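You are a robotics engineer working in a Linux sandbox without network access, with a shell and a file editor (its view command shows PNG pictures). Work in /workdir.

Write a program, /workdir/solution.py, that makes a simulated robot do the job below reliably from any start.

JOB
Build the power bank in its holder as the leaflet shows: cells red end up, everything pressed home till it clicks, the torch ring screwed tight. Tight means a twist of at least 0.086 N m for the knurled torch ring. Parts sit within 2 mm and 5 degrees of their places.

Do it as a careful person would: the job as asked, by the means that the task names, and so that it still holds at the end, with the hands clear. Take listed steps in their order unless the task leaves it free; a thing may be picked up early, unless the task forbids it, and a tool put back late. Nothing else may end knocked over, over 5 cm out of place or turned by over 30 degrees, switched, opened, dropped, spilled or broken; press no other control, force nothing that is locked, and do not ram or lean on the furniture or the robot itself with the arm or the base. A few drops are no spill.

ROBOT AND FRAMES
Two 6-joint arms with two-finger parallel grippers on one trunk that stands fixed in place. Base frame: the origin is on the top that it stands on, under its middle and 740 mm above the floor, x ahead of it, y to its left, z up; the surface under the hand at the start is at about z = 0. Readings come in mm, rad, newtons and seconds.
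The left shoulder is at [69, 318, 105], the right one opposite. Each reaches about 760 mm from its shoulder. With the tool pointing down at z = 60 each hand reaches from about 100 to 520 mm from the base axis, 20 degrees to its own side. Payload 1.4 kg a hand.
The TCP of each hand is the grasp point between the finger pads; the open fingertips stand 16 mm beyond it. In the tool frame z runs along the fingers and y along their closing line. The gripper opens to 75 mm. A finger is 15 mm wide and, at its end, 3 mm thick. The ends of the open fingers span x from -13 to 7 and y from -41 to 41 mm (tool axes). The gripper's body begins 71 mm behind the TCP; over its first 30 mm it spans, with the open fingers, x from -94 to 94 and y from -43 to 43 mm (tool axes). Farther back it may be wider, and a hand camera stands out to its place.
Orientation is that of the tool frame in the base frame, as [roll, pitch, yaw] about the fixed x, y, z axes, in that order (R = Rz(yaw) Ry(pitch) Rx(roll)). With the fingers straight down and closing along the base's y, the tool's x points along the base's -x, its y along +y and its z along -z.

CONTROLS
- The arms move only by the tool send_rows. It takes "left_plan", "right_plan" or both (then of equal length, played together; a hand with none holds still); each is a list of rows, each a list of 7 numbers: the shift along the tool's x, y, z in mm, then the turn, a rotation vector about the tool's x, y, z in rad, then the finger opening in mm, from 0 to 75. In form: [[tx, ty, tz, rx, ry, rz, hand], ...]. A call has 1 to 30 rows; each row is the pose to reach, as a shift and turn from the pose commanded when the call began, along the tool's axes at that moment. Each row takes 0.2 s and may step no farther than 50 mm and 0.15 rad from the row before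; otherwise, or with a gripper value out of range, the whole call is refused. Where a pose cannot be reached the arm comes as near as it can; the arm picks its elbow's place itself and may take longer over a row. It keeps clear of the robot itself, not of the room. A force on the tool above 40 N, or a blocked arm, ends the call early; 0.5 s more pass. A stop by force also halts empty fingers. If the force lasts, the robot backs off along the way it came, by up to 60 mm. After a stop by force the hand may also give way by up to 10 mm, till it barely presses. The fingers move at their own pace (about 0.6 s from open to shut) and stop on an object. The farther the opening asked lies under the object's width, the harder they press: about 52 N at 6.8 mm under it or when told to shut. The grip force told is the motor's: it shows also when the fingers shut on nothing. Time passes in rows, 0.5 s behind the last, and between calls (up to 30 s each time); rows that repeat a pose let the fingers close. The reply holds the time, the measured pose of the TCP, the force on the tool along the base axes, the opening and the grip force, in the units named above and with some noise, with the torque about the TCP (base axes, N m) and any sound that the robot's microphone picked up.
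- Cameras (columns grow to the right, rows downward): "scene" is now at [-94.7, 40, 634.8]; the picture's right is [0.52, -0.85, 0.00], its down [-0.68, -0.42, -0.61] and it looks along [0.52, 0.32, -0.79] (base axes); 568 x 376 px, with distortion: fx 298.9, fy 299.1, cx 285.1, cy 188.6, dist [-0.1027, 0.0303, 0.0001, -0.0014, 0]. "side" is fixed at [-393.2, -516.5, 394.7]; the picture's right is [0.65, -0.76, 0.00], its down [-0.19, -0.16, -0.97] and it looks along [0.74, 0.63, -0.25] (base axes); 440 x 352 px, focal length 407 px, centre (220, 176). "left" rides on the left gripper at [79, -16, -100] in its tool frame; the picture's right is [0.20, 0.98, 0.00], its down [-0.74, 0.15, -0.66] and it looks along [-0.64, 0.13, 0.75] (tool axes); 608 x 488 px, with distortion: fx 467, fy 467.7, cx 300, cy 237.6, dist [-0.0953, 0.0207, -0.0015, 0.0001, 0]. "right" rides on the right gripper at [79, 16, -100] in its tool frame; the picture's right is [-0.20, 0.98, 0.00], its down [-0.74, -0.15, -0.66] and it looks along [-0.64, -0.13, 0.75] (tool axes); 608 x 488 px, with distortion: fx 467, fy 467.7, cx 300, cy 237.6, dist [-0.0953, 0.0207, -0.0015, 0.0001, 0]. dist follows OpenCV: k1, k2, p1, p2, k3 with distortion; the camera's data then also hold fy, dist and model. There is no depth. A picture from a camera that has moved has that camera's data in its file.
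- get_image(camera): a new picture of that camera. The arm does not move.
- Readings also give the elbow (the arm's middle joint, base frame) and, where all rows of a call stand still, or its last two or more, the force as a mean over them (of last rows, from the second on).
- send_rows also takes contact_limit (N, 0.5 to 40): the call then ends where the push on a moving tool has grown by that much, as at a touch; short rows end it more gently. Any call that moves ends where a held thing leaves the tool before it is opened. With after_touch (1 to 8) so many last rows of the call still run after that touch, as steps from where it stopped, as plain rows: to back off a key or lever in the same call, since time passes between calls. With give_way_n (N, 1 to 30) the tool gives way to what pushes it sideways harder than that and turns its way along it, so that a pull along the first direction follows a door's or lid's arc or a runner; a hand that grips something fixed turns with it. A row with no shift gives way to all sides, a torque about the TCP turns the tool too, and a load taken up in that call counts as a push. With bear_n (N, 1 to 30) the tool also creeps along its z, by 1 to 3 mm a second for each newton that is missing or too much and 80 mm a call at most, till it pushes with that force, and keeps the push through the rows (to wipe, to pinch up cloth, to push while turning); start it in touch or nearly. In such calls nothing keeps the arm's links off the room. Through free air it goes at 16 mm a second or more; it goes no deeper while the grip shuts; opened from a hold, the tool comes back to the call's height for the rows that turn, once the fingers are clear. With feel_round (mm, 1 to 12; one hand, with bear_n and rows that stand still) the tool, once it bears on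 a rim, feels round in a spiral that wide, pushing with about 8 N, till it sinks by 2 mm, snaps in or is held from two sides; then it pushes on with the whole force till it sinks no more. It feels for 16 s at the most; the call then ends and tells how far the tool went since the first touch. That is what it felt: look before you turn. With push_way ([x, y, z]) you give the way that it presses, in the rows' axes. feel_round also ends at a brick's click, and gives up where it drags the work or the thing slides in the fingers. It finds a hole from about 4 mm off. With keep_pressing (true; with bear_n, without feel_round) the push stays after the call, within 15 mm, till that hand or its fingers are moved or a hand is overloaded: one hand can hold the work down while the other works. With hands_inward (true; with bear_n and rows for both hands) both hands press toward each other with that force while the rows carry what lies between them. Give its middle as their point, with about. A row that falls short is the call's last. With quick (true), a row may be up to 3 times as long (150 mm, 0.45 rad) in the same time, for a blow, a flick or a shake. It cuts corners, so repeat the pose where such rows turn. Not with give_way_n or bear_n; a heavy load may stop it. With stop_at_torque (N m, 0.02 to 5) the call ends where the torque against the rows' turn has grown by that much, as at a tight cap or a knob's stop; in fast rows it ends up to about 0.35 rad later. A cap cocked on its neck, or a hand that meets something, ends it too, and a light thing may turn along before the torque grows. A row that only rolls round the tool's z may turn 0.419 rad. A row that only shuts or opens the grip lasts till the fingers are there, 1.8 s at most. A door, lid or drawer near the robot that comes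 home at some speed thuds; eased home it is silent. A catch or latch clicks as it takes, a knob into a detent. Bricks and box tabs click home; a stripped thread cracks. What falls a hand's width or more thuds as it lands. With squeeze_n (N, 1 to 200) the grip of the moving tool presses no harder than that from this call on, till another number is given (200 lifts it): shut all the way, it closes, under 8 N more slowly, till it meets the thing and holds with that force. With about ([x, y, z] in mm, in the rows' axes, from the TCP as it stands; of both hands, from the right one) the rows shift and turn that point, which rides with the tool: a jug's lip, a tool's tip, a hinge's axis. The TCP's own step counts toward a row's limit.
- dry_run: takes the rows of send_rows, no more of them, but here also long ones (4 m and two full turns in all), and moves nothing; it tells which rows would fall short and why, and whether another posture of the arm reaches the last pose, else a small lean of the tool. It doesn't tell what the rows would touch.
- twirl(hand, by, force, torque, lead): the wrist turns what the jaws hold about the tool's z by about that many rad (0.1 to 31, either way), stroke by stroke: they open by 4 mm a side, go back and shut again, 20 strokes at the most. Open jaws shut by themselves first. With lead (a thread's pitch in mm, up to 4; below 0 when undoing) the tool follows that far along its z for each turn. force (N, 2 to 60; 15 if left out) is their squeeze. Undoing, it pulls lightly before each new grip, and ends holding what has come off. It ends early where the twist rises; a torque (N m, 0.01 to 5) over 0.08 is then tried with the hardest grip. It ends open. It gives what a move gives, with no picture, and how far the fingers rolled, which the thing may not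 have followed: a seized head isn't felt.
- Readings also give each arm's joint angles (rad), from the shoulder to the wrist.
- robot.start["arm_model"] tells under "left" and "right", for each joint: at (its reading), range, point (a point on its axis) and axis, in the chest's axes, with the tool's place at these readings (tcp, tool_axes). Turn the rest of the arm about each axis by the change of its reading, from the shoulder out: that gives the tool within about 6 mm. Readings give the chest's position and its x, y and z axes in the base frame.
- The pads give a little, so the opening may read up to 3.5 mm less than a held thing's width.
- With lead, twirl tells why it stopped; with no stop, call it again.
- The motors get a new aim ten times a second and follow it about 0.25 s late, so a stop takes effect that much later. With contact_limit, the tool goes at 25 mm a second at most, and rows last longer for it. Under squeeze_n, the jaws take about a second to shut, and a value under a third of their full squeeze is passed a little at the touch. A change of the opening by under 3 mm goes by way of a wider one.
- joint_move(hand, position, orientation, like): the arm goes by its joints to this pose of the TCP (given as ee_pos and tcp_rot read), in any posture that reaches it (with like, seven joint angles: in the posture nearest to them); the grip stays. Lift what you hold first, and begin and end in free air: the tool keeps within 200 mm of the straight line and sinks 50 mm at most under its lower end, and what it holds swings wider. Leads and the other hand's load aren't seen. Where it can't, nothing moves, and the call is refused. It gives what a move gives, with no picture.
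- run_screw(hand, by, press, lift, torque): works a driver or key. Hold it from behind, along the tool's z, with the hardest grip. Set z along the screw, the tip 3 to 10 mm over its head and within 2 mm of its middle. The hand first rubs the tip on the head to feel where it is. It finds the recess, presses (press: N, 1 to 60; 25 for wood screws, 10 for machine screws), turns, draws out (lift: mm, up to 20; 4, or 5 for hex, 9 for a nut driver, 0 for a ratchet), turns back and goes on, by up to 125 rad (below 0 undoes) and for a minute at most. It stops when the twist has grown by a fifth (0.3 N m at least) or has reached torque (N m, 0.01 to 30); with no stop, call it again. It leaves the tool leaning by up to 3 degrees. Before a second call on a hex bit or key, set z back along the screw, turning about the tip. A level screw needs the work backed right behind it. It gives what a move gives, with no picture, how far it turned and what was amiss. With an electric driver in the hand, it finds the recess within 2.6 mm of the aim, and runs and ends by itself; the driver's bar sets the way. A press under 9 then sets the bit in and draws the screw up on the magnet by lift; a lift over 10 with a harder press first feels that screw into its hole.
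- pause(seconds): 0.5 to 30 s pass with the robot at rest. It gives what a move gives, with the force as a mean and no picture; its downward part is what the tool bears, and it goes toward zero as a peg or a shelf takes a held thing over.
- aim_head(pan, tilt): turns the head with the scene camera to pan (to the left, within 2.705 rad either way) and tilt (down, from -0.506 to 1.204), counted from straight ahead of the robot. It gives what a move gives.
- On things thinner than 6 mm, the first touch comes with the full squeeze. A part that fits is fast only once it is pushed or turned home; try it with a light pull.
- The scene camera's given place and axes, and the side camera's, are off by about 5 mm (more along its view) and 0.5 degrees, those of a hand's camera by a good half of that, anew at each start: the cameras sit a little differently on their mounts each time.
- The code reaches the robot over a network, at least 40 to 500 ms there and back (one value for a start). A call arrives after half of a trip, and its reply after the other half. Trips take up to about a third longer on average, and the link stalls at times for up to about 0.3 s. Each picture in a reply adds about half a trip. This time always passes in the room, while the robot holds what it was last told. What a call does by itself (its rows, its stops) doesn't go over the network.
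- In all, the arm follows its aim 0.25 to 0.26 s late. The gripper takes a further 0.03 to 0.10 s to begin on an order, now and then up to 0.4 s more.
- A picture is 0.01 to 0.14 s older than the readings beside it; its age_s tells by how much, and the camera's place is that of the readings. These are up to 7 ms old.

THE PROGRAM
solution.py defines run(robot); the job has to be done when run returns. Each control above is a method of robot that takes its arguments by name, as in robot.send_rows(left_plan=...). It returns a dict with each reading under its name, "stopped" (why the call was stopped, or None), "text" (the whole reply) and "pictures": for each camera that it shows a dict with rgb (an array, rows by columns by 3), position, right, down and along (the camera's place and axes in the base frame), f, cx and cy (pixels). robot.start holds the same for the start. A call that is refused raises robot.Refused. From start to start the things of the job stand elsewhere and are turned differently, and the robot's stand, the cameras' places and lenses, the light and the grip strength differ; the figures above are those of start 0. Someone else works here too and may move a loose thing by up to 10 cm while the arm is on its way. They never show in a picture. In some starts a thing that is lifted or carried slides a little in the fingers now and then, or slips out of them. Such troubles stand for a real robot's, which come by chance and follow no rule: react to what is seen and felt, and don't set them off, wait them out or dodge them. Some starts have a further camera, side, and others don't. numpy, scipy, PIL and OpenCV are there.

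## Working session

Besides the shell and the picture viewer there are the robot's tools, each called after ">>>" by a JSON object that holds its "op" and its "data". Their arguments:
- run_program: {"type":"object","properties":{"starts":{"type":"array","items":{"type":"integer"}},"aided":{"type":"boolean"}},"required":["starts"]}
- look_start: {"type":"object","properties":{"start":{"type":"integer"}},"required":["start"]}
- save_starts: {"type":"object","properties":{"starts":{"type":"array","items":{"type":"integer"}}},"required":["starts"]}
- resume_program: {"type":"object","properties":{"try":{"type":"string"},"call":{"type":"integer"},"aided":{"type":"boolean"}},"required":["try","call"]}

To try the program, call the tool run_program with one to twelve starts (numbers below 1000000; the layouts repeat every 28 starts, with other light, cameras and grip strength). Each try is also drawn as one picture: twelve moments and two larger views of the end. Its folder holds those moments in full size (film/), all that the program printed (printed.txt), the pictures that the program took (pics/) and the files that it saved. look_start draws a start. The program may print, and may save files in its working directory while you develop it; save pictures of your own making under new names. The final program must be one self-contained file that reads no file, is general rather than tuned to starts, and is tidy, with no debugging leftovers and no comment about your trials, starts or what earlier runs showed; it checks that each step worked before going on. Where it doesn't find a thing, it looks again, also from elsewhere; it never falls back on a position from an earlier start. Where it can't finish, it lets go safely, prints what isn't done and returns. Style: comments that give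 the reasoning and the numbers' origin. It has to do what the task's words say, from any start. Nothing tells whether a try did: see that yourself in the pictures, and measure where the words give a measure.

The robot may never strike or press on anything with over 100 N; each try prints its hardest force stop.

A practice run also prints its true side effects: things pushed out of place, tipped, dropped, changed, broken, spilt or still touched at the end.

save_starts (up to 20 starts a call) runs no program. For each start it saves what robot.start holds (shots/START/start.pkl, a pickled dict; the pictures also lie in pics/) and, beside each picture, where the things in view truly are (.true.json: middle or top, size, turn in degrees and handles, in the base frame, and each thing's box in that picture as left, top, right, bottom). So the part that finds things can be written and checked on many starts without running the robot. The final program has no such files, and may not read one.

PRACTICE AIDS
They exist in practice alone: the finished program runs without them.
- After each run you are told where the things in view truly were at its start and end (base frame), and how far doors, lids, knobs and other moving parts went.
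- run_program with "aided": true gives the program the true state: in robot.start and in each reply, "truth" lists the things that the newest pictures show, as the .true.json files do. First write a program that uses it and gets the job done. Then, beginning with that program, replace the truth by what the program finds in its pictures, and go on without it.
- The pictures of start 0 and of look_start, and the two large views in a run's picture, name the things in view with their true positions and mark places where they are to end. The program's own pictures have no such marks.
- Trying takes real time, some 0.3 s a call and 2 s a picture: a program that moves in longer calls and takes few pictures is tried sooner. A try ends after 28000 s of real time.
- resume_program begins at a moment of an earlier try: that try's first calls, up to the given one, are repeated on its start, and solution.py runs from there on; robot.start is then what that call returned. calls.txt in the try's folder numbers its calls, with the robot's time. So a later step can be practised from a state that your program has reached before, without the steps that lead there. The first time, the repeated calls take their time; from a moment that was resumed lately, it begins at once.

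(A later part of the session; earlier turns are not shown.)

```bash
cd /workdir; ls -R runs | head -40; cut -c1-420 runs/003_start0/printed.txt | grep -v '^right\|^chest\|^head' | head -80; cat runs/003_start0/calls.txt | cut -c1-200
```

```text
runs:
003_start0

runs/003_start0:
calls.txt
film
film.png
log.pkl
pics
printed.txt
solution.py

runs/003_start0/film:
00_0s.png
01_0s.png
02_1s.png
03_1s.png
04_1s.png
05_8s.png
06_8s.png
07_13s.png
08_13s.png
09_13s.png
10_17s.png
11_17s.png

runs/003_start0/pics:
000_left.json
000_left.png
000_right.json
000_right.png
000_scene.json
000_scene.png
000_side.json
000_side.png
002_scene.json
002_scene.png
005_left.json
005_left.png
008_left.json
['Refused', 'start']
>> send_rows real 0.74 pics []
err [ -0.4   0.4 -58.1] [-1.4 -0.5 -0.5] 1.1 None
clock: 1.1
left_ee_pos: [189.6, 630.4, 161.9]
left_tcp_rot: [3.117, 0.009, -3.133]
left_ft_force: [-2.4, -6.2, -3.7]
left_wrist_torque: [0.08, -0.03, -0.02]
left_grip_width: 74.6
left_finger_force: 0.0
left_joint angles: [-1.086, 0.391, 0.0, 1.206, 1.518, 1.576, -1.077]
left_elbow: [114.5, 406.0, 349.0]
left hand out of reach, approached as far as the arm can: row 2 (row 2: joint 4 at its end (1 is at the shoulder); short by 7.0 mm and 0.0 rad)
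left joints allow a turn about the tool's z of: [0.873, -0.175]
dict_keys(['stopped', 'text', 'clock', 'left_ee_pos', 'left_tcp_rot', 'left_ft_force', 'left_wrist_torque', 'left_grip_width', 'left_finger_force', 'left_joint angles', 'left_elbow', 'left hand out of reach, approached as far as the arm can', 'right_ee_pos', 'right_tcp_rot', 'right_ft_force', 'right_wrist_torque', 'right_grip_width', 'right_finger_force', 'right_joint angles', 'right_elbow', "left joints allow a turn
>> get_image real 1.07 pics ['scene']
taken
dict_keys(['stopped', 'text', 'taken', 'truth', 'pictures'])
[{'name': 'blue contact plate', 'centre': [378.0, 539.0, 13.0], 'size': [107.0, 44.0, 2.0], 'yaw': -83.0, 'tilt': 0, 'foot_top_z': [12.0, 14.0]}, {'name': 'red contact plate', 'centre': [451.0, 546.0, 13.0], 'size': [100.0, 38.0, 2.0], 'yaw': -87.0, 'tilt': 0, 'foot_top_z': [12.0, 14.0]}, {'name': 'torch reflector', 'centre': [549.0, 168.0, 5.0], 'size': [20.0, 20.0, 10.0], 'yaw': 77.0, 'tilt': 0, 'foot_top_z': [0.0,
>> send_rows real 1.61 pics []
err [ -2.7  -1.4 -62.5] [-0.1 -0.3 -0. ] 3.8 None
>> send_rows real 1.38 pics []
err [ -1.4   2.  -59.6] [-0.2 -0.2  0.3] 5.9 None
>> get_image real 1.38 pics ['left']
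>> send_rows real 1.4 pics []
err [ -0.8   1.1 -62.5] [-0.2 -0.3  0.3] 7.7 None
>> get_image real 1.57 pics ['left']
>> send_rows real 1.07 pics []
err [  1.8   2.1 -62.7] [-1.  -1.1  0.4] 9.2 None
>> get_image real 1.12 pics ['left']
>> send_rows real 1.28 pics []
err [ -0.2   2.4 -69.5] [-1.3  0.8 -0.2] 11.0 None
>> get_image real 1.17 pics ['left']
>> send_rows real 1.91 pics []
err [  5.4  -2.2 -65.6] [-0.2 -0.4 -0.6] 13.4 None
>> get_image real 1.53 pics ['left']
[{'name': 'blue contact plate', 'centre': [378.0, 539.0, 13.0], 'size': [107.0, 44.0, 2.0], 'yaw': -83.0, 'tilt': 0, 'foot_top_z': [12.0, 14.0]}, {'name': 'red contact plate', 'centre': [451.0, 546.0, 13.0], 'size': [100.0, 38.0, 2.0], 'yaw': -87.0, 'tilt': 0, 'foot_top_z': [12.0, 14.0]}, {'name': 'torch reflector', 'centre': [549.0, 168.0, 5.0], 'size': [20.0, 20.0, 10.0], 'yaw': 77.0, 'tilt': 0, 'foot_top_z': [0.0,
>> send_rows real 1.07 pics []
err [ -3.5  -1.1 -28. ] [0.4 0.  0.2] 15.1 None
>> get_image real 1.25 pics ['left']
[{'name': 'blue contact plate', 'centre': [378.0, 539.0, 13.0], 'size': [107.0, 44.0, 2.0], 'yaw': -83.0, 'tilt': 0, 'foot_top_z': [12.0, 14.0]}, {'name': 'red contact plate', 'centre': [451.0, 546.0, 13.0], 'size': [100.0, 38.0, 2.0], 'yaw': -87.0, 'tilt': 0, 'foot_top_z': [12.0, 14.0]}, {'name': 'torch reflector', 'centre': [549.0, 168.0, 5.0], 'size': [20.0, 20.0, 10.0], 'yaw': 77.0, 'tilt': 0, 'foot_top_z': [0.0,
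>> dry_run real 0.41 pics []
{'stopped': None, 'text': 'left hand would fall short: row 2, 3 (row 2: joint 4 at its end (1 is at the shoulder); short by 116.0 mm and 0.0 rad; no clear posture reaches the last pose from here; it does with the tool turned by [0.0, -0.262, 0.0] rad about the base axes)', 'left hand would fall short': 'row 2, 3 (row 2: joint 4 at its end (1 is at the shoulder); short by 116.0 mm and 0.0 rad; no clear posture reaches
>> pause real 1.09 pics []
clock: 17.2
left_ee_pos: [286.4, 338.6, 31.7]
left_tcp_rot: [-3.131, -0.002, 3.138]
left_ft_force: [0.4, 1.1, 27.2]
left_mean force: [0.24, 1.26, 28.01]
left_wrist_torque: [-0.91, 0.02, 0.01]
left_grip_width: 74.6
left_finger_force: 0.1
left_joint angles: [-0.147, 0.079, 0.0, 2.124, 0.942, 1.562, -0.152]
left_elbow: [97.7, 303.8, 370.6]
1 1.1 s send_rows
2 1.3 s get_image
3 3.8 s send_rows
4 5.9 s send_rows
5 6.1 s get_image
6 7.7 s send_rows
7 8.0 s get_image
8 9.2 s send_rows
9 9.4 s get_image
10 11.0 s send_rows
11 11.2 s get_image
12 13.4 s send_rows
13 13.6 s get_image
14 15.1 s send_rows
15 15.2 s get_image
16 15.5 s dry_run
17 17.2 s pause
```

View /workdir/runs/003_start0/film.png

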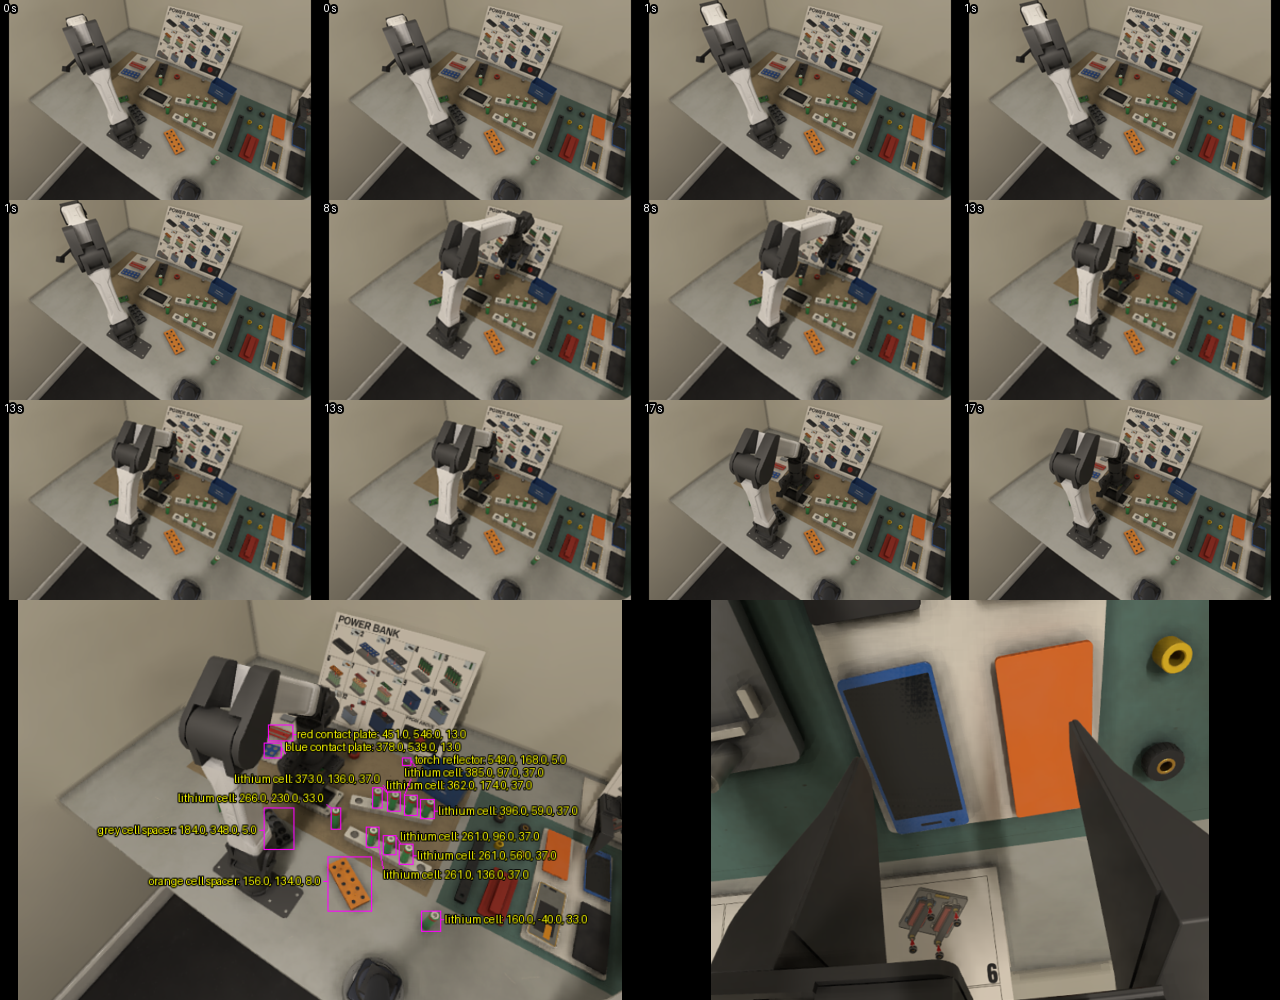

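```bash
cd /workdir; ls runs/003_start0/pics/*.png; cat > mont.py <<'E'
import sys,cv2,numpy as np
def mont(ims,out,cols=2,scale=1.0,labels=None):
    ims=[cv2.resize(i,None,fx=scale,fy=scale,interpolation=cv2.INTER_CUBIC if scale>1 else cv2.INTER_AREA) for i in ims]
    H=max(i.shape[0] for i in ims);W=max(i.shape[1] for i in ims)
    rows=(len(ims)+cols-1)//cols
    M=np.zeros((rows*H,cols*W,3),np.uint8)
    for k,i in enumerate(ims):
        i=i.copy()
        if labels: cv2.putText(i,str(labels[k]),(4,14),0,0.45,(0,255,255),1)
        M[k//cols*H:k//cols*H+i.shape[0],k%cols*W:k%cols*W+i.shape[1]]=i
    cv2.imwrite(out,M)
E
python3 -c "
from mont import *
import glob
f=sorted(glob.glob('runs/003_start0/pics/0*_left.png'))[1:]
mont([cv2.imread(x)[::-1,::-1] for x in f],'v/a.png',3,1,[x[-12:] for x in f])"
```

```text
runs/003_start0/pics/000_left.png
runs/003_start0/pics/000_right.png
runs/003_start0/pics/000_scene.png
runs/003_start0/pics/000_side.png
runs/003_start0/pics/002_scene.png
runs/003_start0/pics/005_left.png
runs/003_start0/pics/008_left.png
runs/003_start0/pics/010_left.png
runs/003_start0/pics/012_left.png
runs/003_start0/pics/015_left.png
runs/003_start0/pics/017_left.png
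```

View /workdir/v/a.png

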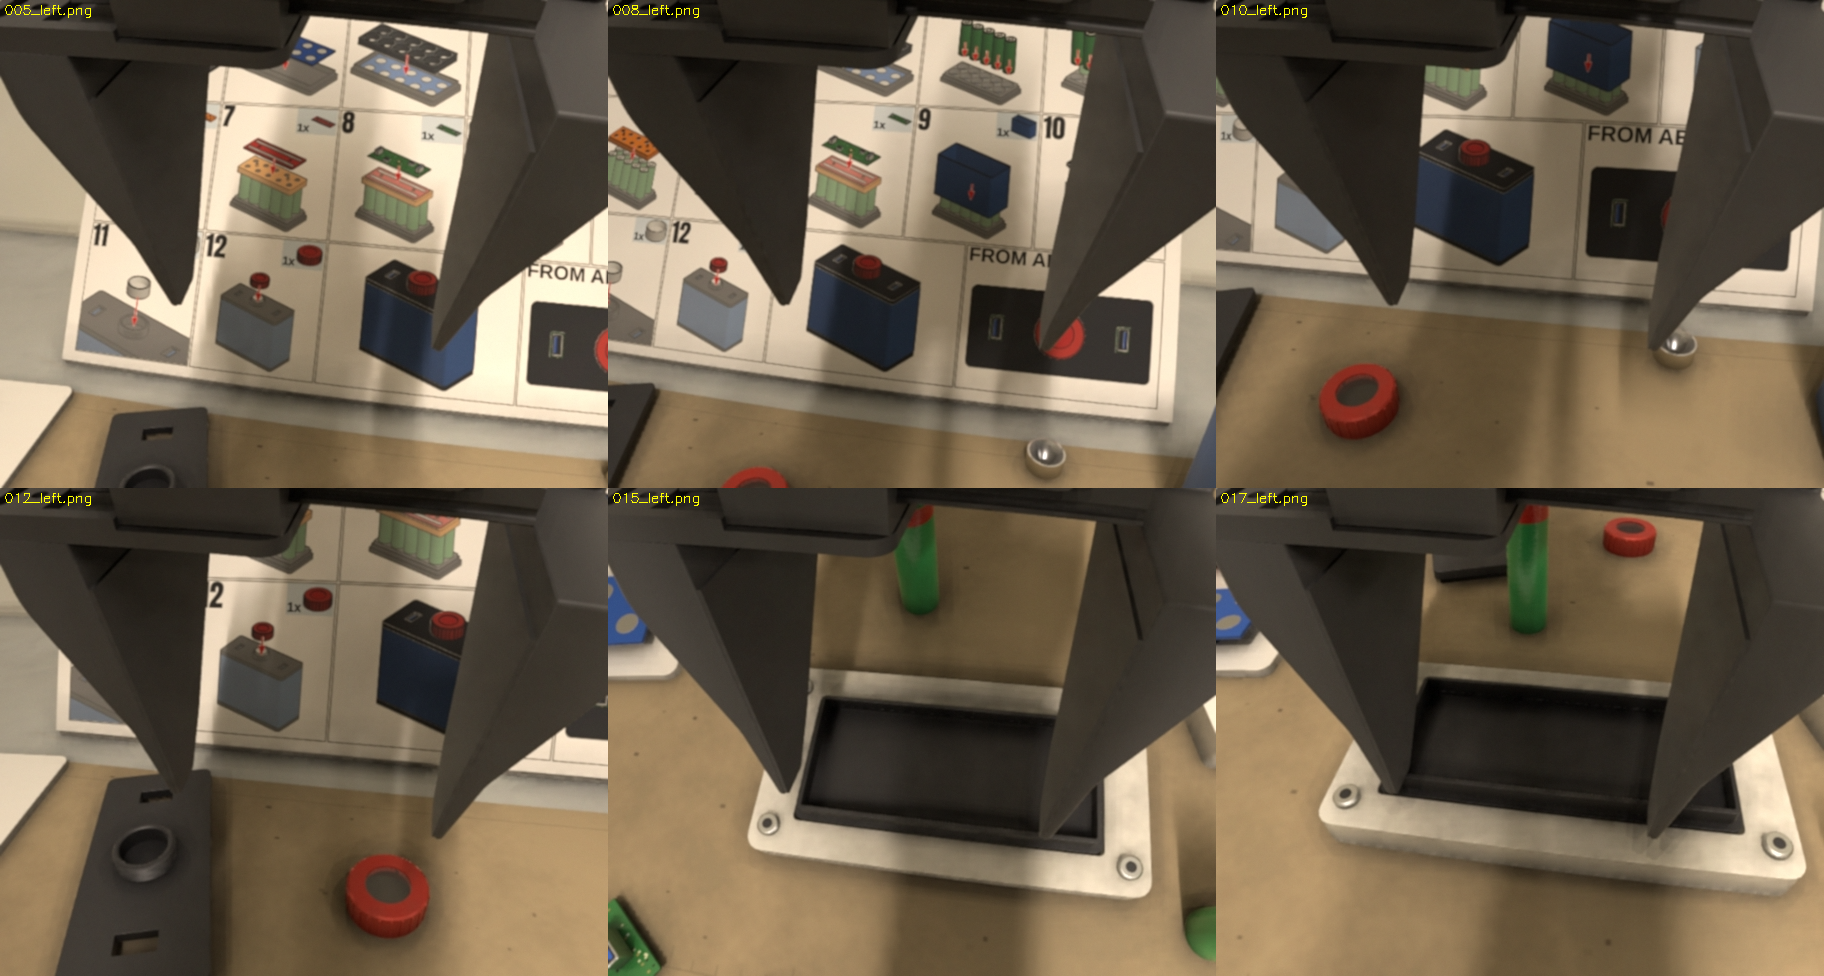

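```bash
cd /workdir; cat > kt.py <<'E'
import numpy as np,pickle
from scipy.spatial.transform import Rotation as Rot
np.set_printoptions(precision=3,suppress=True,linewidth=160)
def fk(m,q):
    T=np.eye(4)
    P=[]
    for j in range(7):
        a=np.array(m['axis'][j]);p=np.array(m['point'][j])
        if not a.any(): continue
        a/=np.linalg.norm(a)
        P.append((T[:3,:3]@p+T[:3,3],T[:3,:3]@a))
        E=np.eye(4);E[:3,:3]=Rot.from_rotvec(a*(q[j]-m['at'][j])).as_matrix();E[:3,3]=p-E[:3,:3]@p
        T=T@E
    M=np.eye(4);M[:3,:3]=np.array(m['tool_axes']).T;M[:3,3]=m['tcp']
    return T@M,P
for s in (0,1,2,3):
  st=pickle.load(open(f'shots/{s}/start.pkl','rb'))
  for h in('left','right'):
    T,P=fk(st['arm_model'][h],[0,0,0,np.pi/2,np.pi/2,np.pi/2,0])
    print(s,h,T[:3].ravel()); 
    if s<2:
      for p,a in P: print('   ',p,a)
st=pickle.load(open(f'shots/0/start.pkl','rb'))
for n,k,r in pickle.load(open('runs/003_start0/log.pkl','rb')):
    if 'left_ee_pos' in r:
        T,_=fk(st['arm_model']['left'],r['left_joint angles'])
        print(T[:3,3]+[0,0,105]-r['left_ee_pos'],(Rot.from_matrix(T[:3,:3])*Rot.from_euler('xyz',r['left_tcp_rot']).inv()).as_rotvec(degrees=True),r['left_joint angles'],r['left_ft_force'])
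        last=r
    elif 'left' in r['pictures']:
        p=r['pictures']['left'];R=Rot.from_euler('xyz',last['left_tcp_rot']).as_matrix()
        print('   cam',R.T@(p['position']-last['left_ee_pos']),R.T@p['right'],R.T@p['down'],R.T@p['along'])
E
python3 kt.py; python3 -c "
from mont import *
a=cv2.imread('runs/003_start0/pics/015_left.png')[::-1,::-1][160:420,120:560]
b=cv2.imread('runs/003_start0/pics/017_left.png')[::-1,::-1][160:420,140:580]
g=lambda x:(255*(x/255.)**0.5).astype(np.uint8)
mont([g(a),g(b)],'v/a.png',1,2.4)"
```

```text
0 left [ -1.      0.     -0.    280.925   0.      1.      0.    299.969  -0.     -0.     -1.     83.677]
    [ 60.  300.  -40.9] [ 0.  0. -1.]
    [ 80.041 299.958   0.   ] [-0.  1.  0.]
    [ 79.991 299.964 264.069] [-0.  1.  0.]
    [324.978 299.984 324.019] [-0.  1.  0.]
    [364.508 299.998 250.003] [ 1.  0. -0.]
    [324.95  299.977 214.71 ] [ 0. -0.  1.]
0 right [  -1.      -0.       0.     280.968   -0.       1.       0.    -299.994   -0.       0.      -1.      83.768]
    [  60.  -300.   -40.9] [0. 0. 1.]
    [  80.001 -299.961    0.   ] [-0.  1.  0.]
    [  80.013 -299.999  264.049] [-0.  1. -0.]
    [ 325.009 -299.919  324.085] [-0.  1. -0.]
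    [ 364.451 -300.024  250.035] [-1. -0. -0.]
    [ 324.928 -300.014  214.761] [ 0.  0. -1.]
1 left [ -1.      0.     -0.    281.01    0.      1.      0.    299.987  -0.     -0.     -1.     83.706]
    [ 60.  300.  -40.9] [ 0.  0. -1.]
    [ 80.001 299.964   0.   ] [-0.  1.  0.]
    [ 79.949 299.983 263.985] [-0.  1.  0.]
    [324.931 299.949 323.993] [-0.  1. -0.]
    [364.484 299.969 250.034] [1. 0. 0.]
    [325.    300.013 214.79 ] [ 0. -0.  1.]
1 right [  -1.      -0.       0.     281.016    0.       1.       0.    -299.967   -0.       0.      -1.      83.688]
    [  60.  -300.   -40.9] [0. 0. 1.]
    [  80.001 -299.982    0.   ] [-0.  1.  0.]
    [  79.928 -299.934  264.052] [-0.  1. -0.]
    [ 324.981 -300.018  324.041] [-0.  1. -0.]
    [ 364.489 -300.061  250.077] [-1. -0. -0.]
    [ 324.938 -299.97   214.704] [ 0.  0. -1.]
2 left [ -1.     -0.      0.    280.96    0.      1.     -0.    299.986  -0.     -0.     -1.     83.69 ]
2 right [  -1.      -0.      -0.     280.911   -0.       1.       0.    -300.011    0.       0.      -1.      83.725]
3 left [ -1.     -0.      0.    281.044  -0.      1.     -0.    299.967   0.     -0.     -1.     83.667]
3 right [  -1.       0.       0.     280.995    0.       1.      -0.    -299.988   -0.      -0.      -1.      83.799]
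[-0.326  0.027  0.16 ] [0.071 0.057 0.02 ] [-1.086, 0.391, 0.0, 1.206, 1.518, 1.576, -1.077] [-2.4, -6.2, -3.7]
[-0.09  -0.073  0.253] [ 0.105 -0.101 -0.151] [-0.445, 0.284, 0.0, 1.368, 1.482, 1.571, -0.447] [-5.4, -1.9, -4.0]
[0.03  0.057 0.274] [ 0.039  0.03  -0.024] [-0.08, 0.333, 0.0, 1.389, 0.981, 1.541, -0.079] [-3.1, 0.3, -0.3]
   cam [  78.685  -15.29  -100.368] [ 0.202  0.979 -0.   ] [-0.74   0.152 -0.655] [-0.642  0.132  0.756]
[-0.198 -0.135 -0.279] [ 0.023 -0.006 -0.077] [0.178, 0.354, 0.0, 1.374, 0.979, 1.649, 0.154] [-4.3, 2.1, -1.8]
   cam [  78.899  -15.292 -100.469] [0.201 0.98  0.001] [-0.739  0.152 -0.656] [-0.643  0.131  0.755]
[-0.312 -0.178  0.038] [-0.003  0.047  0.093] [0.169, 0.522, 0.0, 1.302, 1.044, 1.635, 0.157] [-0.6, -0.8, 0.2]
   cam [  78.984  -15.928 -100.15 ] [ 0.204  0.979 -0.001] [-0.74   0.153 -0.655] [-0.641  0.134  0.755]
[-0.134  0.142 -0.101] [ 0.032  0.021 -0.028] [-0.068, 0.525, 0.0, 1.323, 1.045, 1.578, -0.063] [-2.7, 0.1, -1.4]
   cam [  78.779  -15.479 -100.166] [ 0.203  0.979 -0.   ] [-0.739  0.153 -0.656] [-0.642  0.133  0.755]
[-0.06  -0.391  0.12 ] [-0.074 -0.079  0.002] [-0.112, 0.38, 0.0, 1.728, 1.372, 1.611, -0.096] [8.0, -0.4, -0.7]
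   cam [  78.894  -15.609 -100.156] [0.201 0.98  0.001] [-0.739  0.153 -0.656] [-0.643  0.131  0.755]
[-0.108  0.098  0.03 ] [0.036 0.021 0.032] [-0.147, 0.077, 0.0, 2.124, 0.942, 1.564, -0.15] [0.7, 1.3, 29.2]
   cam [  78.648  -15.444 -100.186] [0.202 0.979 0.   ] [-0.741  0.153 -0.654] [-0.641  0.132  0.756]
[-0.104  0.136 -0.1  ] [ 0.077  0.002 -0.083] [-0.147, 0.079, 0.0, 2.124, 0.942, 1.562, -0.152] [0.4, 1.1, 27.2]
```

View /workdir/v/a.png

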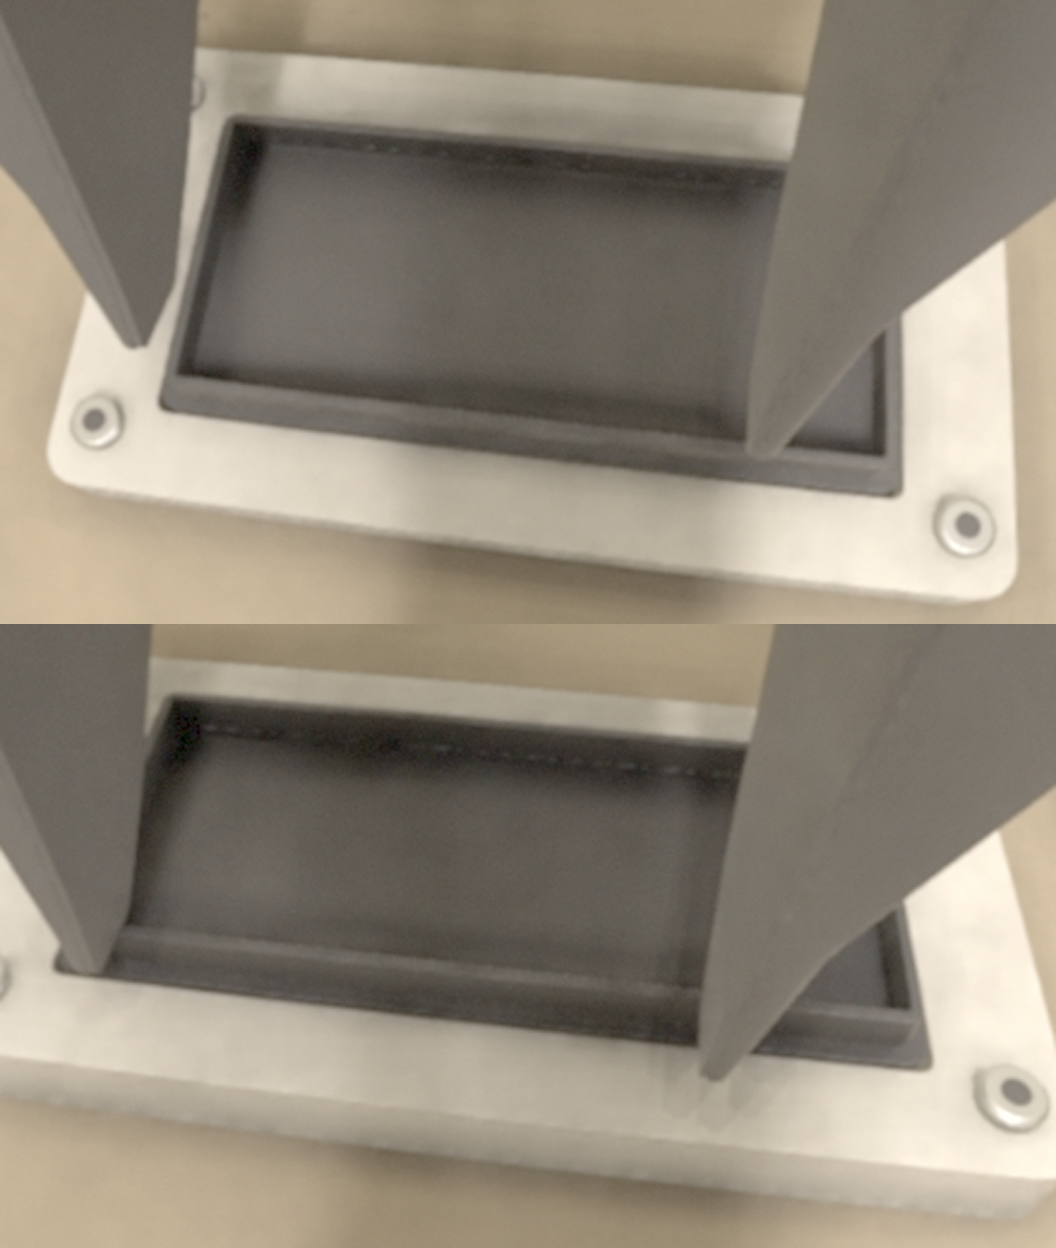

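```bash
cd /workdir; cat > t1.py <<'E'
from mont import *
import pickle
from scipy.spatial.transform import Rotation as Rot
np.set_printoptions(precision=3,suppress=True,linewidth=200)
ims=[];lab=[]
for s in range(28):
    st=pickle.load(open(f'shots/{s}/start.pkl','rb'))
    for h in('left','right'):
        p=st['pictures'][h];R=Rot.from_euler('xyz',st[h+'_tcp_rot']).as_matrix()
        if s<6: print(s,h,R.T@(p['position']-st[h+'_ee_pos']),R.T@p['right'],R.T@p['along'],p['f'],p.get('fy'),p['cx'],p['cy'],p.get('dist'),st[h+'_grip_width'])
    if s<6: p=st['pictures']['scene'];print('   scene',p['f'],p.get('fy'),p['cx'],p['cy'],p.get('dist'))
    if s in (2,3,4,7,8,9,10,11,12,13,14,16): ims.append(st['pictures']['left']['rgb'][::-1,::-1,::-1]);lab.append(s)
mont(ims,'v/a.png',4,0.72,lab)
E
python3 t1.py; python3 -c "import torch" ; pip list 2>/dev/null | head -40; which gcc g++ cc
```

```text
0 left [  78.614  -15.621 -100.179] [ 0.202  0.979 -0.   ] [-0.642  0.133  0.755] 467.0 467.7 300.0 237.6 [-0.095  0.021 -0.002  0.     0.   ] 74.6
0 right [ 79.601  16.923 -99.701] [-0.204  0.979  0.002] [-0.642 -0.135  0.755] 467.0 467.7 300.0 237.6 [-0.095  0.021 -0.002  0.     0.   ] 75.1
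   scene 298.9 299.1 285.1 188.6 [-0.103  0.03   0.    -0.001  0.   ]
1 left [ 78.875 -16.8   -99.878] [ 0.203  0.979 -0.   ] [-0.644  0.133  0.754] 467.0 467.7 300.0 237.6 [-0.095  0.021 -0.002  0.     0.   ] 75.1
1 right [ 78.33   15.312 -99.717] [-0.203  0.979 -0.   ] [-0.644 -0.133  0.754] 467.0 467.7 300.0 237.6 [-0.095  0.021 -0.002  0.     0.   ] 74.9
   scene 255.2 255.3 285.1 188.6 [-0.103  0.03   0.    -0.001  0.   ]
2 left [  78.026  -16.241 -100.4  ] [ 0.204  0.979 -0.001] [-0.642  0.134  0.754] 467.0 467.7 300.0 237.6 [-0.095  0.021 -0.002  0.     0.   ] 74.8
2 right [ 78.281  17.186 -99.842] [-0.202  0.979  0.001] [-0.643 -0.133  0.754] 467.0 467.7 300.0 237.6 [-0.095  0.021 -0.002  0.     0.   ] 75.3
   scene 290.6 290.8 285.1 188.6 [-0.103  0.03   0.    -0.001  0.   ]
3 left [ 78.428 -16.536 -99.898] [ 0.204  0.979 -0.001] [-0.643  0.134  0.754] 467.0 467.7 300.0 237.6 [-0.095  0.021 -0.002  0.     0.   ] 75.1
3 right [ 77.939  17.004 -99.946] [-0.203  0.979 -0.   ] [-0.643 -0.133  0.755] 467.0 467.7 300.0 237.6 [-0.095  0.021 -0.002  0.     0.   ] 75.0
   scene 288.3 288.5 285.1 188.6 [-0.103  0.03   0.    -0.001  0.   ]
4 left [  78.887  -15.788 -100.198] [0.204 0.979 0.   ] [-0.642  0.134  0.755] 467.0 467.7 300.0 237.6 [-0.095  0.021 -0.002  0.     0.   ] 75.1
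4 right [ 79.668  16.435 -99.674] [-0.202  0.979  0.   ] [-0.643 -0.133  0.754] 467.0 467.7 300.0 237.6 [-0.095  0.021 -0.002  0.     0.   ] 74.9
   scene 259.7 259.8 285.1 188.6 [-0.103  0.03   0.    -0.001  0.   ]
5 left [  78.394  -15.804 -100.194] [ 0.202  0.979 -0.001] [-0.643  0.134  0.754] 467.0 467.7 300.0 237.6 [-0.095  0.021 -0.002  0.     0.   ] 74.6
5 right [ 78.408  17.231 -99.646] [-0.203  0.979 -0.001] [-0.643 -0.133  0.754] 467.0 467.7 300.0 237.6 [-0.095  0.021 -0.002  0.     0.   ] 75.2
   scene 287.4 287.5 285.1 188.6 [-0.103  0.03   0.    -0.001  0.   ]Traceback (most recent call last):
  File "<string>", line 1, in <module>
    import torch
ModuleNotFoundError: No module named 'torch'
which: no gcc in (/usr/local/sbin:/usr/local/bin:/usr/sbin:/usr/bin:/sbin:/bin)
which: no g++ in (/usr/local/sbin:/usr/local/bin:/usr/sbin:/usr/bin:/sbin:/bin)
which: no cc in (/usr/local/sbin:/usr/local/bin:/usr/sbin:/usr/bin:/sbin:/bin)
```

View /workdir/v/a.png

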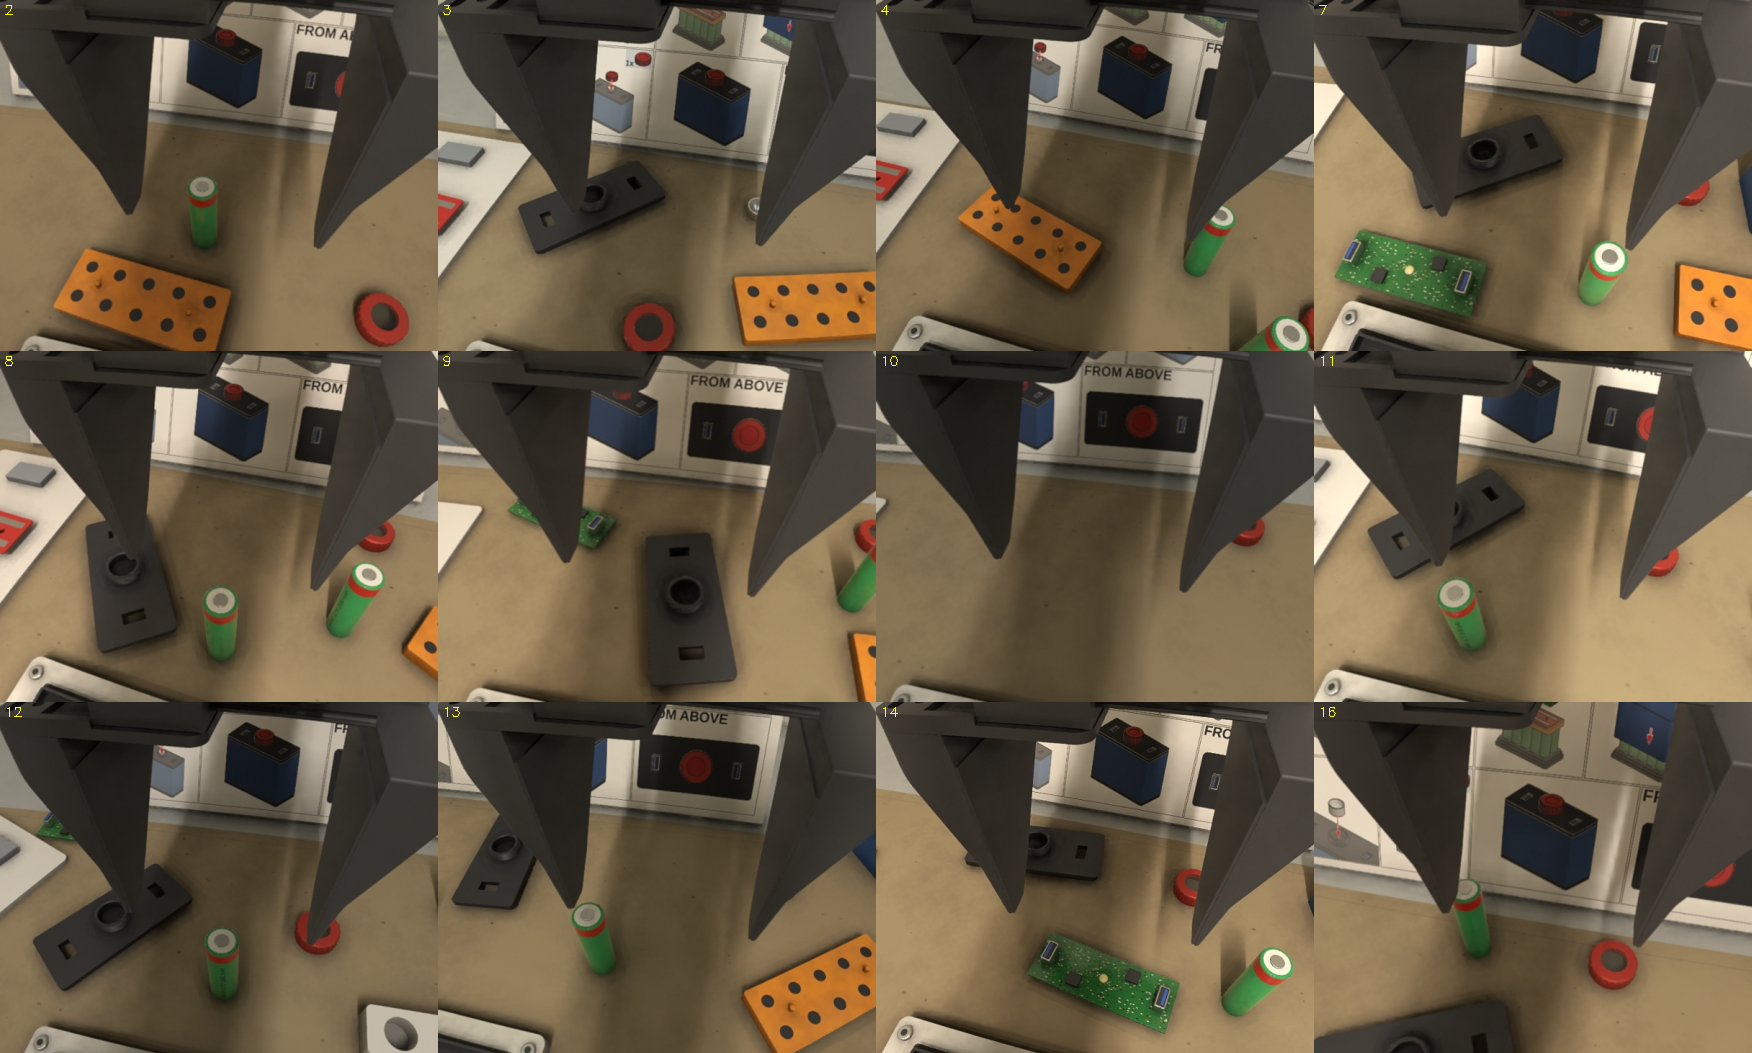

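```bash
cd /workdir; mkdir -p src dev; cat > src/10_kin.py <<'E'
import numpy as np
import cv2
from scipy.spatial.transform import Rotation

# ----------------------------------------------------------------------------
# Poses. A pose is a 4 x 4 matrix, in mm.
# ----------------------------------------------------------------------------
DEG = np.pi / 180


def shift(x=0.0, y=0.0, z=0.0):
    T = np.eye(4)
    T[:3, 3] = x, y, z
    return T


def turn(axis, angle):
    """A turn about x, y or z (axis 0, 1, 2)."""
    i, j = (axis + 1) % 3, (axis + 2) % 3
    T = np.eye(4)
    T[i, i] = T[j, j] = np.cos(angle)
    T[j, i] = np.sin(angle)
    T[i, j] = -T[j, i]
    return T


def from_vec(v):
    """The pose of a shift (first three numbers) and a rotation vector (last three)."""
    T = np.eye(4)
    T[:3, :3] = cv2.Rodrigues(np.array(v[3:6], float))[0]
    T[:3, 3] = v[:3]
    return T


def to_vec(T):
    return np.r_[T[:3, 3], Rotation.from_matrix(T[:3, :3]).as_rotvec()]


def inv(T):
    U = np.eye(4)
    U[:3, :3] = T[:3, :3].T
    U[:3, 3] = -T[:3, :3].T @ T[:3, 3]
    return U


def apply(T, points):
    return np.asarray(points, float) @ T[:3, :3].T + T[:3, 3]


def flat(x, y, z=0.0, yaw=0.0):
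    """The pose of a thing that lies level."""
    return shift(x, y, z) @ turn(2, yaw)


def yaw_of(T):
    return np.arctan2(T[1, 0], T[0, 0])


def tilt_of(T):
    return np.arccos(np.clip(abs(T[2, 2]), 0, 1))


def wrap(angle, period=2 * np.pi):
    return (angle + period / 2) % period - period / 2


DOWN = np.diag([-1.0, 1.0, -1.0, 1.0])  # the tool, fingers down and closing along y

# ----------------------------------------------------------------------------
# The arm. Link lengths and joint ranges are those of robot.start["arm_model"].
# Joint angles here count from the posture with the upper arm upright, the
# forearm level and the fingers down, with the same signs for both arms.
# ----------------------------------------------------------------------------
ARM_BASE = {"left": np.array([60.0, 300.0, 105.0]), "right": np.array([60.0, -300.0, 105.0])}
JOINT_AXIS = (2, 1, 1, 1, 0, 2)
LINKS = (shift(20, 0, 0), shift(0, 0, 264), shift(245, 0, 60), shift(0, 0, -74), np.eye(4),
         shift(-44, 0, -166.3) @ DOWN)
JOINT_LOW = np.array([-2.58, -1.535, -1.535, -3.106, -1.535, -2.059])
JOINT_HIGH = np.array([2.58, 2.059, 1.483, -0.035, 1.535, 2.059])


def joint_frames(hand, q):
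    """The frame behind each of the six joints, and last the tool's."""
    T = shift(*ARM_BASE[hand])
    frames = []
    for axis, angle, link in zip(JOINT_AXIS, q, LINKS):
        T = T @ turn(axis, angle)
        frames.append(T)
        T = T @ link
    return frames + [T]


def tool_at(hand, q):
    return joint_frames(hand, q)[-1]


def joints_for(hand, T):
    """The elbow-up joint angles for a tool pose, or None beyond the arm's length."""
    W = T @ inv(LINKS[5])
    p = W[:3, 3] - ARM_BASE[hand]
    q1 = np.arctan2(p[1], p[0])
    R = (turn(2, -q1) @ W)[:3, :3]
    pitch = np.arctan2(R[0, 2], R[2, 2])
    q5 = -np.arcsin(np.clip(R[1, 2], -1, 1))
    q6 = np.arctan2(R[1, 0], R[1, 1])
    r = np.hypot(p[0], p[1]) - 20 + 74 * np.sin(pitch)
    z = p[2] + 74 * np.cos(pitch)
    upper, fore = 264.0, np.hypot(245, 60)
    c = (r * r + z * z - upper ** 2 - fore ** 2) / (2 * upper * fore)
    if abs(c) > 0.985:
        return None
    elbow = np.arccos(c)
    q2 = np.arctan2(r, z) - np.arctan2(fore * np.sin(elbow), upper + fore * c)
    q3 = elbow - np.arctan2(245, 60)
    return np.array([q1, q2, q3, pitch - q2 - q3, q5, q6])


def joint_room(hand, T):
    """How far (rad) the nearest joint is from its end at this tool pose; below 0 out of reach."""
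    q = joints_for(hand, T)
    return -1.0 if q is None else min((q - JOINT_LOW).min(), (JOINT_HIGH - q).min())


def read_pose(reply, hand):
    T = shift(*reply[hand + "_ee_pos"])
    T[:3, :3] = Rotation.from_euler("xyz", reply[hand + "_tcp_rot"]).as_matrix()
    return T


def read_joints(reply, hand):
    a = reply[hand + "_joint angles"]
    s = 1 if hand == "left" else -1
    return np.array([-s * a[0], a[1], a[3] - np.pi / 2, a[4] - np.pi / 2, s * (a[5] - np.pi / 2), s * a[6]])

E
cat > dev/collect.py <<'E'
import pickle
LOG=[]
def run(robot):
    rng=np.random.default_rng(0)
    def call(n,**k):
        r=getattr(robot,n)(**k); r.pop('text',None); LOG.append((n,k,r,{h:cmd[h].copy() for h in cmd},tag[0])); return r
    tag=['']
    cmd={}
    def sync(h,T):
        cmd[h]=T
        return call('joint_move',hand=h,position=[float(v) for v in T[:3,3]],orientation=[float(v) for v in Rotation.from_matrix(T[:3,:3]).as_euler('xyz')])
    def go(h,Ts,g=75):
        q=joints_for(h,cmd[h]); rows=[]; P=cmd[h]
        for T in Ts:
            q1=joints_for(h,T); d=to_vec(inv(P)@T)
            n=int(max(np.linalg.norm(d[:3])/35,np.linalg.norm(d[3:])/0.12,abs(q1-q).max()/0.15))+1
            rows+=[tool_at(h,q+(q1-q)*i/n) for i in range(1,n+1)]; q=q1;P=T
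        while rows:
            part,rows=rows[:22],rows[22:]
            plan=[[*map(float,to_vec(inv(cmd[h])@T)),g] for T in part]; cmd[h]=part[-1]
            r=call('send_rows',**{h+'_plan':plan})
            if r['stopped'] or any('reach' in k for k in r): print(tag,r['stopped'],[(k,r[k]) for k in r if 'reach' in k])
    st=robot.start
    LOG.append(('start',{},st,{},''))
    truth={t['name']:t for t in st['truth']}
    bx=truth['blue contact plate']['centre'][1]
    for h,s in(('left',1),('right',-1)):
        T=read_pose(st,h); sync(h,flat(T[0,3],T[1,3],140)@DOWN)
        go(h,[tool_at(h,[joints_for(h,cmd[h])[0],-0.2,-0.1,-0.2,0,0]),tool_at(h,[s*1.5,-0.2,-0.1,-0.2,0,0])])
    tag[0]='scene'
    for pan in(-0.6,0,0.6):
        call('aim_head',pan=pan,tilt=0.95); r=call('get_image',camera='scene')
        for t in r['truth']: truth.setdefault(t['name'],t)
    h='left'
    go(h,[tool_at(h,[0,-0.2,-0.1,-0.2,0,0])])
    def view(P,yaw,pitch,roll,d,g=75):
        b=np.arctan2(P[1]-ARM_BASE[h][1],P[0]-60)
        R=turn(2,b)@turn(1,-pitch*DEG)@turn(0,roll*DEG)@turn(2,yaw*DEG)@DOWN
        pt=np.array([79,-16,-100])+d*np.array([-0.46,0.1,0.88])
        T=shift(*(np.array(P)-R[:3,:3]@pt))@R
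        if joint_room(h,T)<0.03 or np.hypot(*(T[:2,3]-ARM_BASE[h][:2]))<140: print('skip',tag,yaw,pitch,roll,d); return
        path=[]
        for U in(cmd[h],T):
            if U[2,3]<120: path.append(shift(z=120-U[2,3])@U)
        if any(joint_room(h,U)<0.02 for U in path): return
        go(h,path+[T],g); call('get_image',camera=h)
    H=HOLD[int(bx)]
    tag[0]='holder'
    for yaw in(-100,-50,0,50,100):
        for pitch,roll,d in((0,0,260),(-15,0,240),(15,10,250),(0,-15,230),(0,0,190)):
            view((*H,12),yaw,pitch,roll,d)
    tag[0]='fingers'
    for g in (75,55,44,30,18,0,75):
        view((*H,12),100,0,0,260,g)
    for n in('blue contact plate','red contact plate','power bank board','grey cell spacer','orange cell spacer'):
        tag[0]=n
        for yaw,pitch,roll,d in((80,0,0,250),(80,0,0,190),(0,-12,0,230),(0,0,0,185),(0,25,0,250),(-80,0,0,250),(-80,0,0,190)):
            view(truth[n]['centre'],yaw,pitch,roll,d)
    for n,P in EXTRA.get(int(bx),[]):
        tag[0]=n
        for yaw,pitch,roll,d in((70,15,0,200),(0,0,0,230),(0,15,0,180),(-70,15,0,200)):
            view(P,yaw,pitch,roll,d)
    pickle.dump(LOG,open('log.pkl','wb'))
HOLD={539:(310,336),130:(310,-65),569:(310,336)}
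EXTRA={539:[('cell',(261,96,69)),('cell',(404,355,65)),('cover',(500,420,8)),('ring',(510,315,8)),('reflector',(549,168,8)),('sleeve',(500,50,80))]}
E
cat src/10_kin.py dev/collect.py > solution.py
cat > t1.py <<'E'
import pickle,numpy as np,cv2
def ray(p,u,v,z):
    K=np.array([[p['f'],0,p['cx']],[0,p.get('fy',p['f']),p['cy']],[0,0,1]])
    x,y=cv2.undistortPoints(np.array([[[u,v]]],float),K,np.array(p['dist']))[0,0]
    d=x*p['right']+y*p['down']+p['along'];return (p['position']+d*(z-p['position'][2])/d[2]).round()
L=lambda s:pickle.load(open(f'shots/{s}/start.pkl','rb'))['pictures']['scene']
print(ray(L(0),150+502/4,722/4,12),ray(L(1),(1365-909)/1.6,310/1.6,12),ray(L(2),390/1.6,(933-602)/1.6,12))
print(ray(L(0),150+548/4,525/4,8),ray(L(0),150+663/4,575/4,8),ray(L(0),150+1015/4,660/4,80))
E
python3 t1.py
```

```text
[320. 325.  12.] [321. -65.  12.] [316. 332.  12.]
[507. 402.   8.] [505. 300.   8.] [488.  44.  80.]
```

```bash
cd /workdir; sed -i "s/HOLD={.*/HOLD={539:(320,330),130:(320,-68),569:(318,332)}/; s/(500,420,8)/(507,405,8)/; s/(510,315,8)/(505,303,8)/; s/(500,50,80)/(488,47,80)/" dev/collect.py; cat src/10_kin.py dev/collect.py > solution.py
```

```text
(no output)
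```

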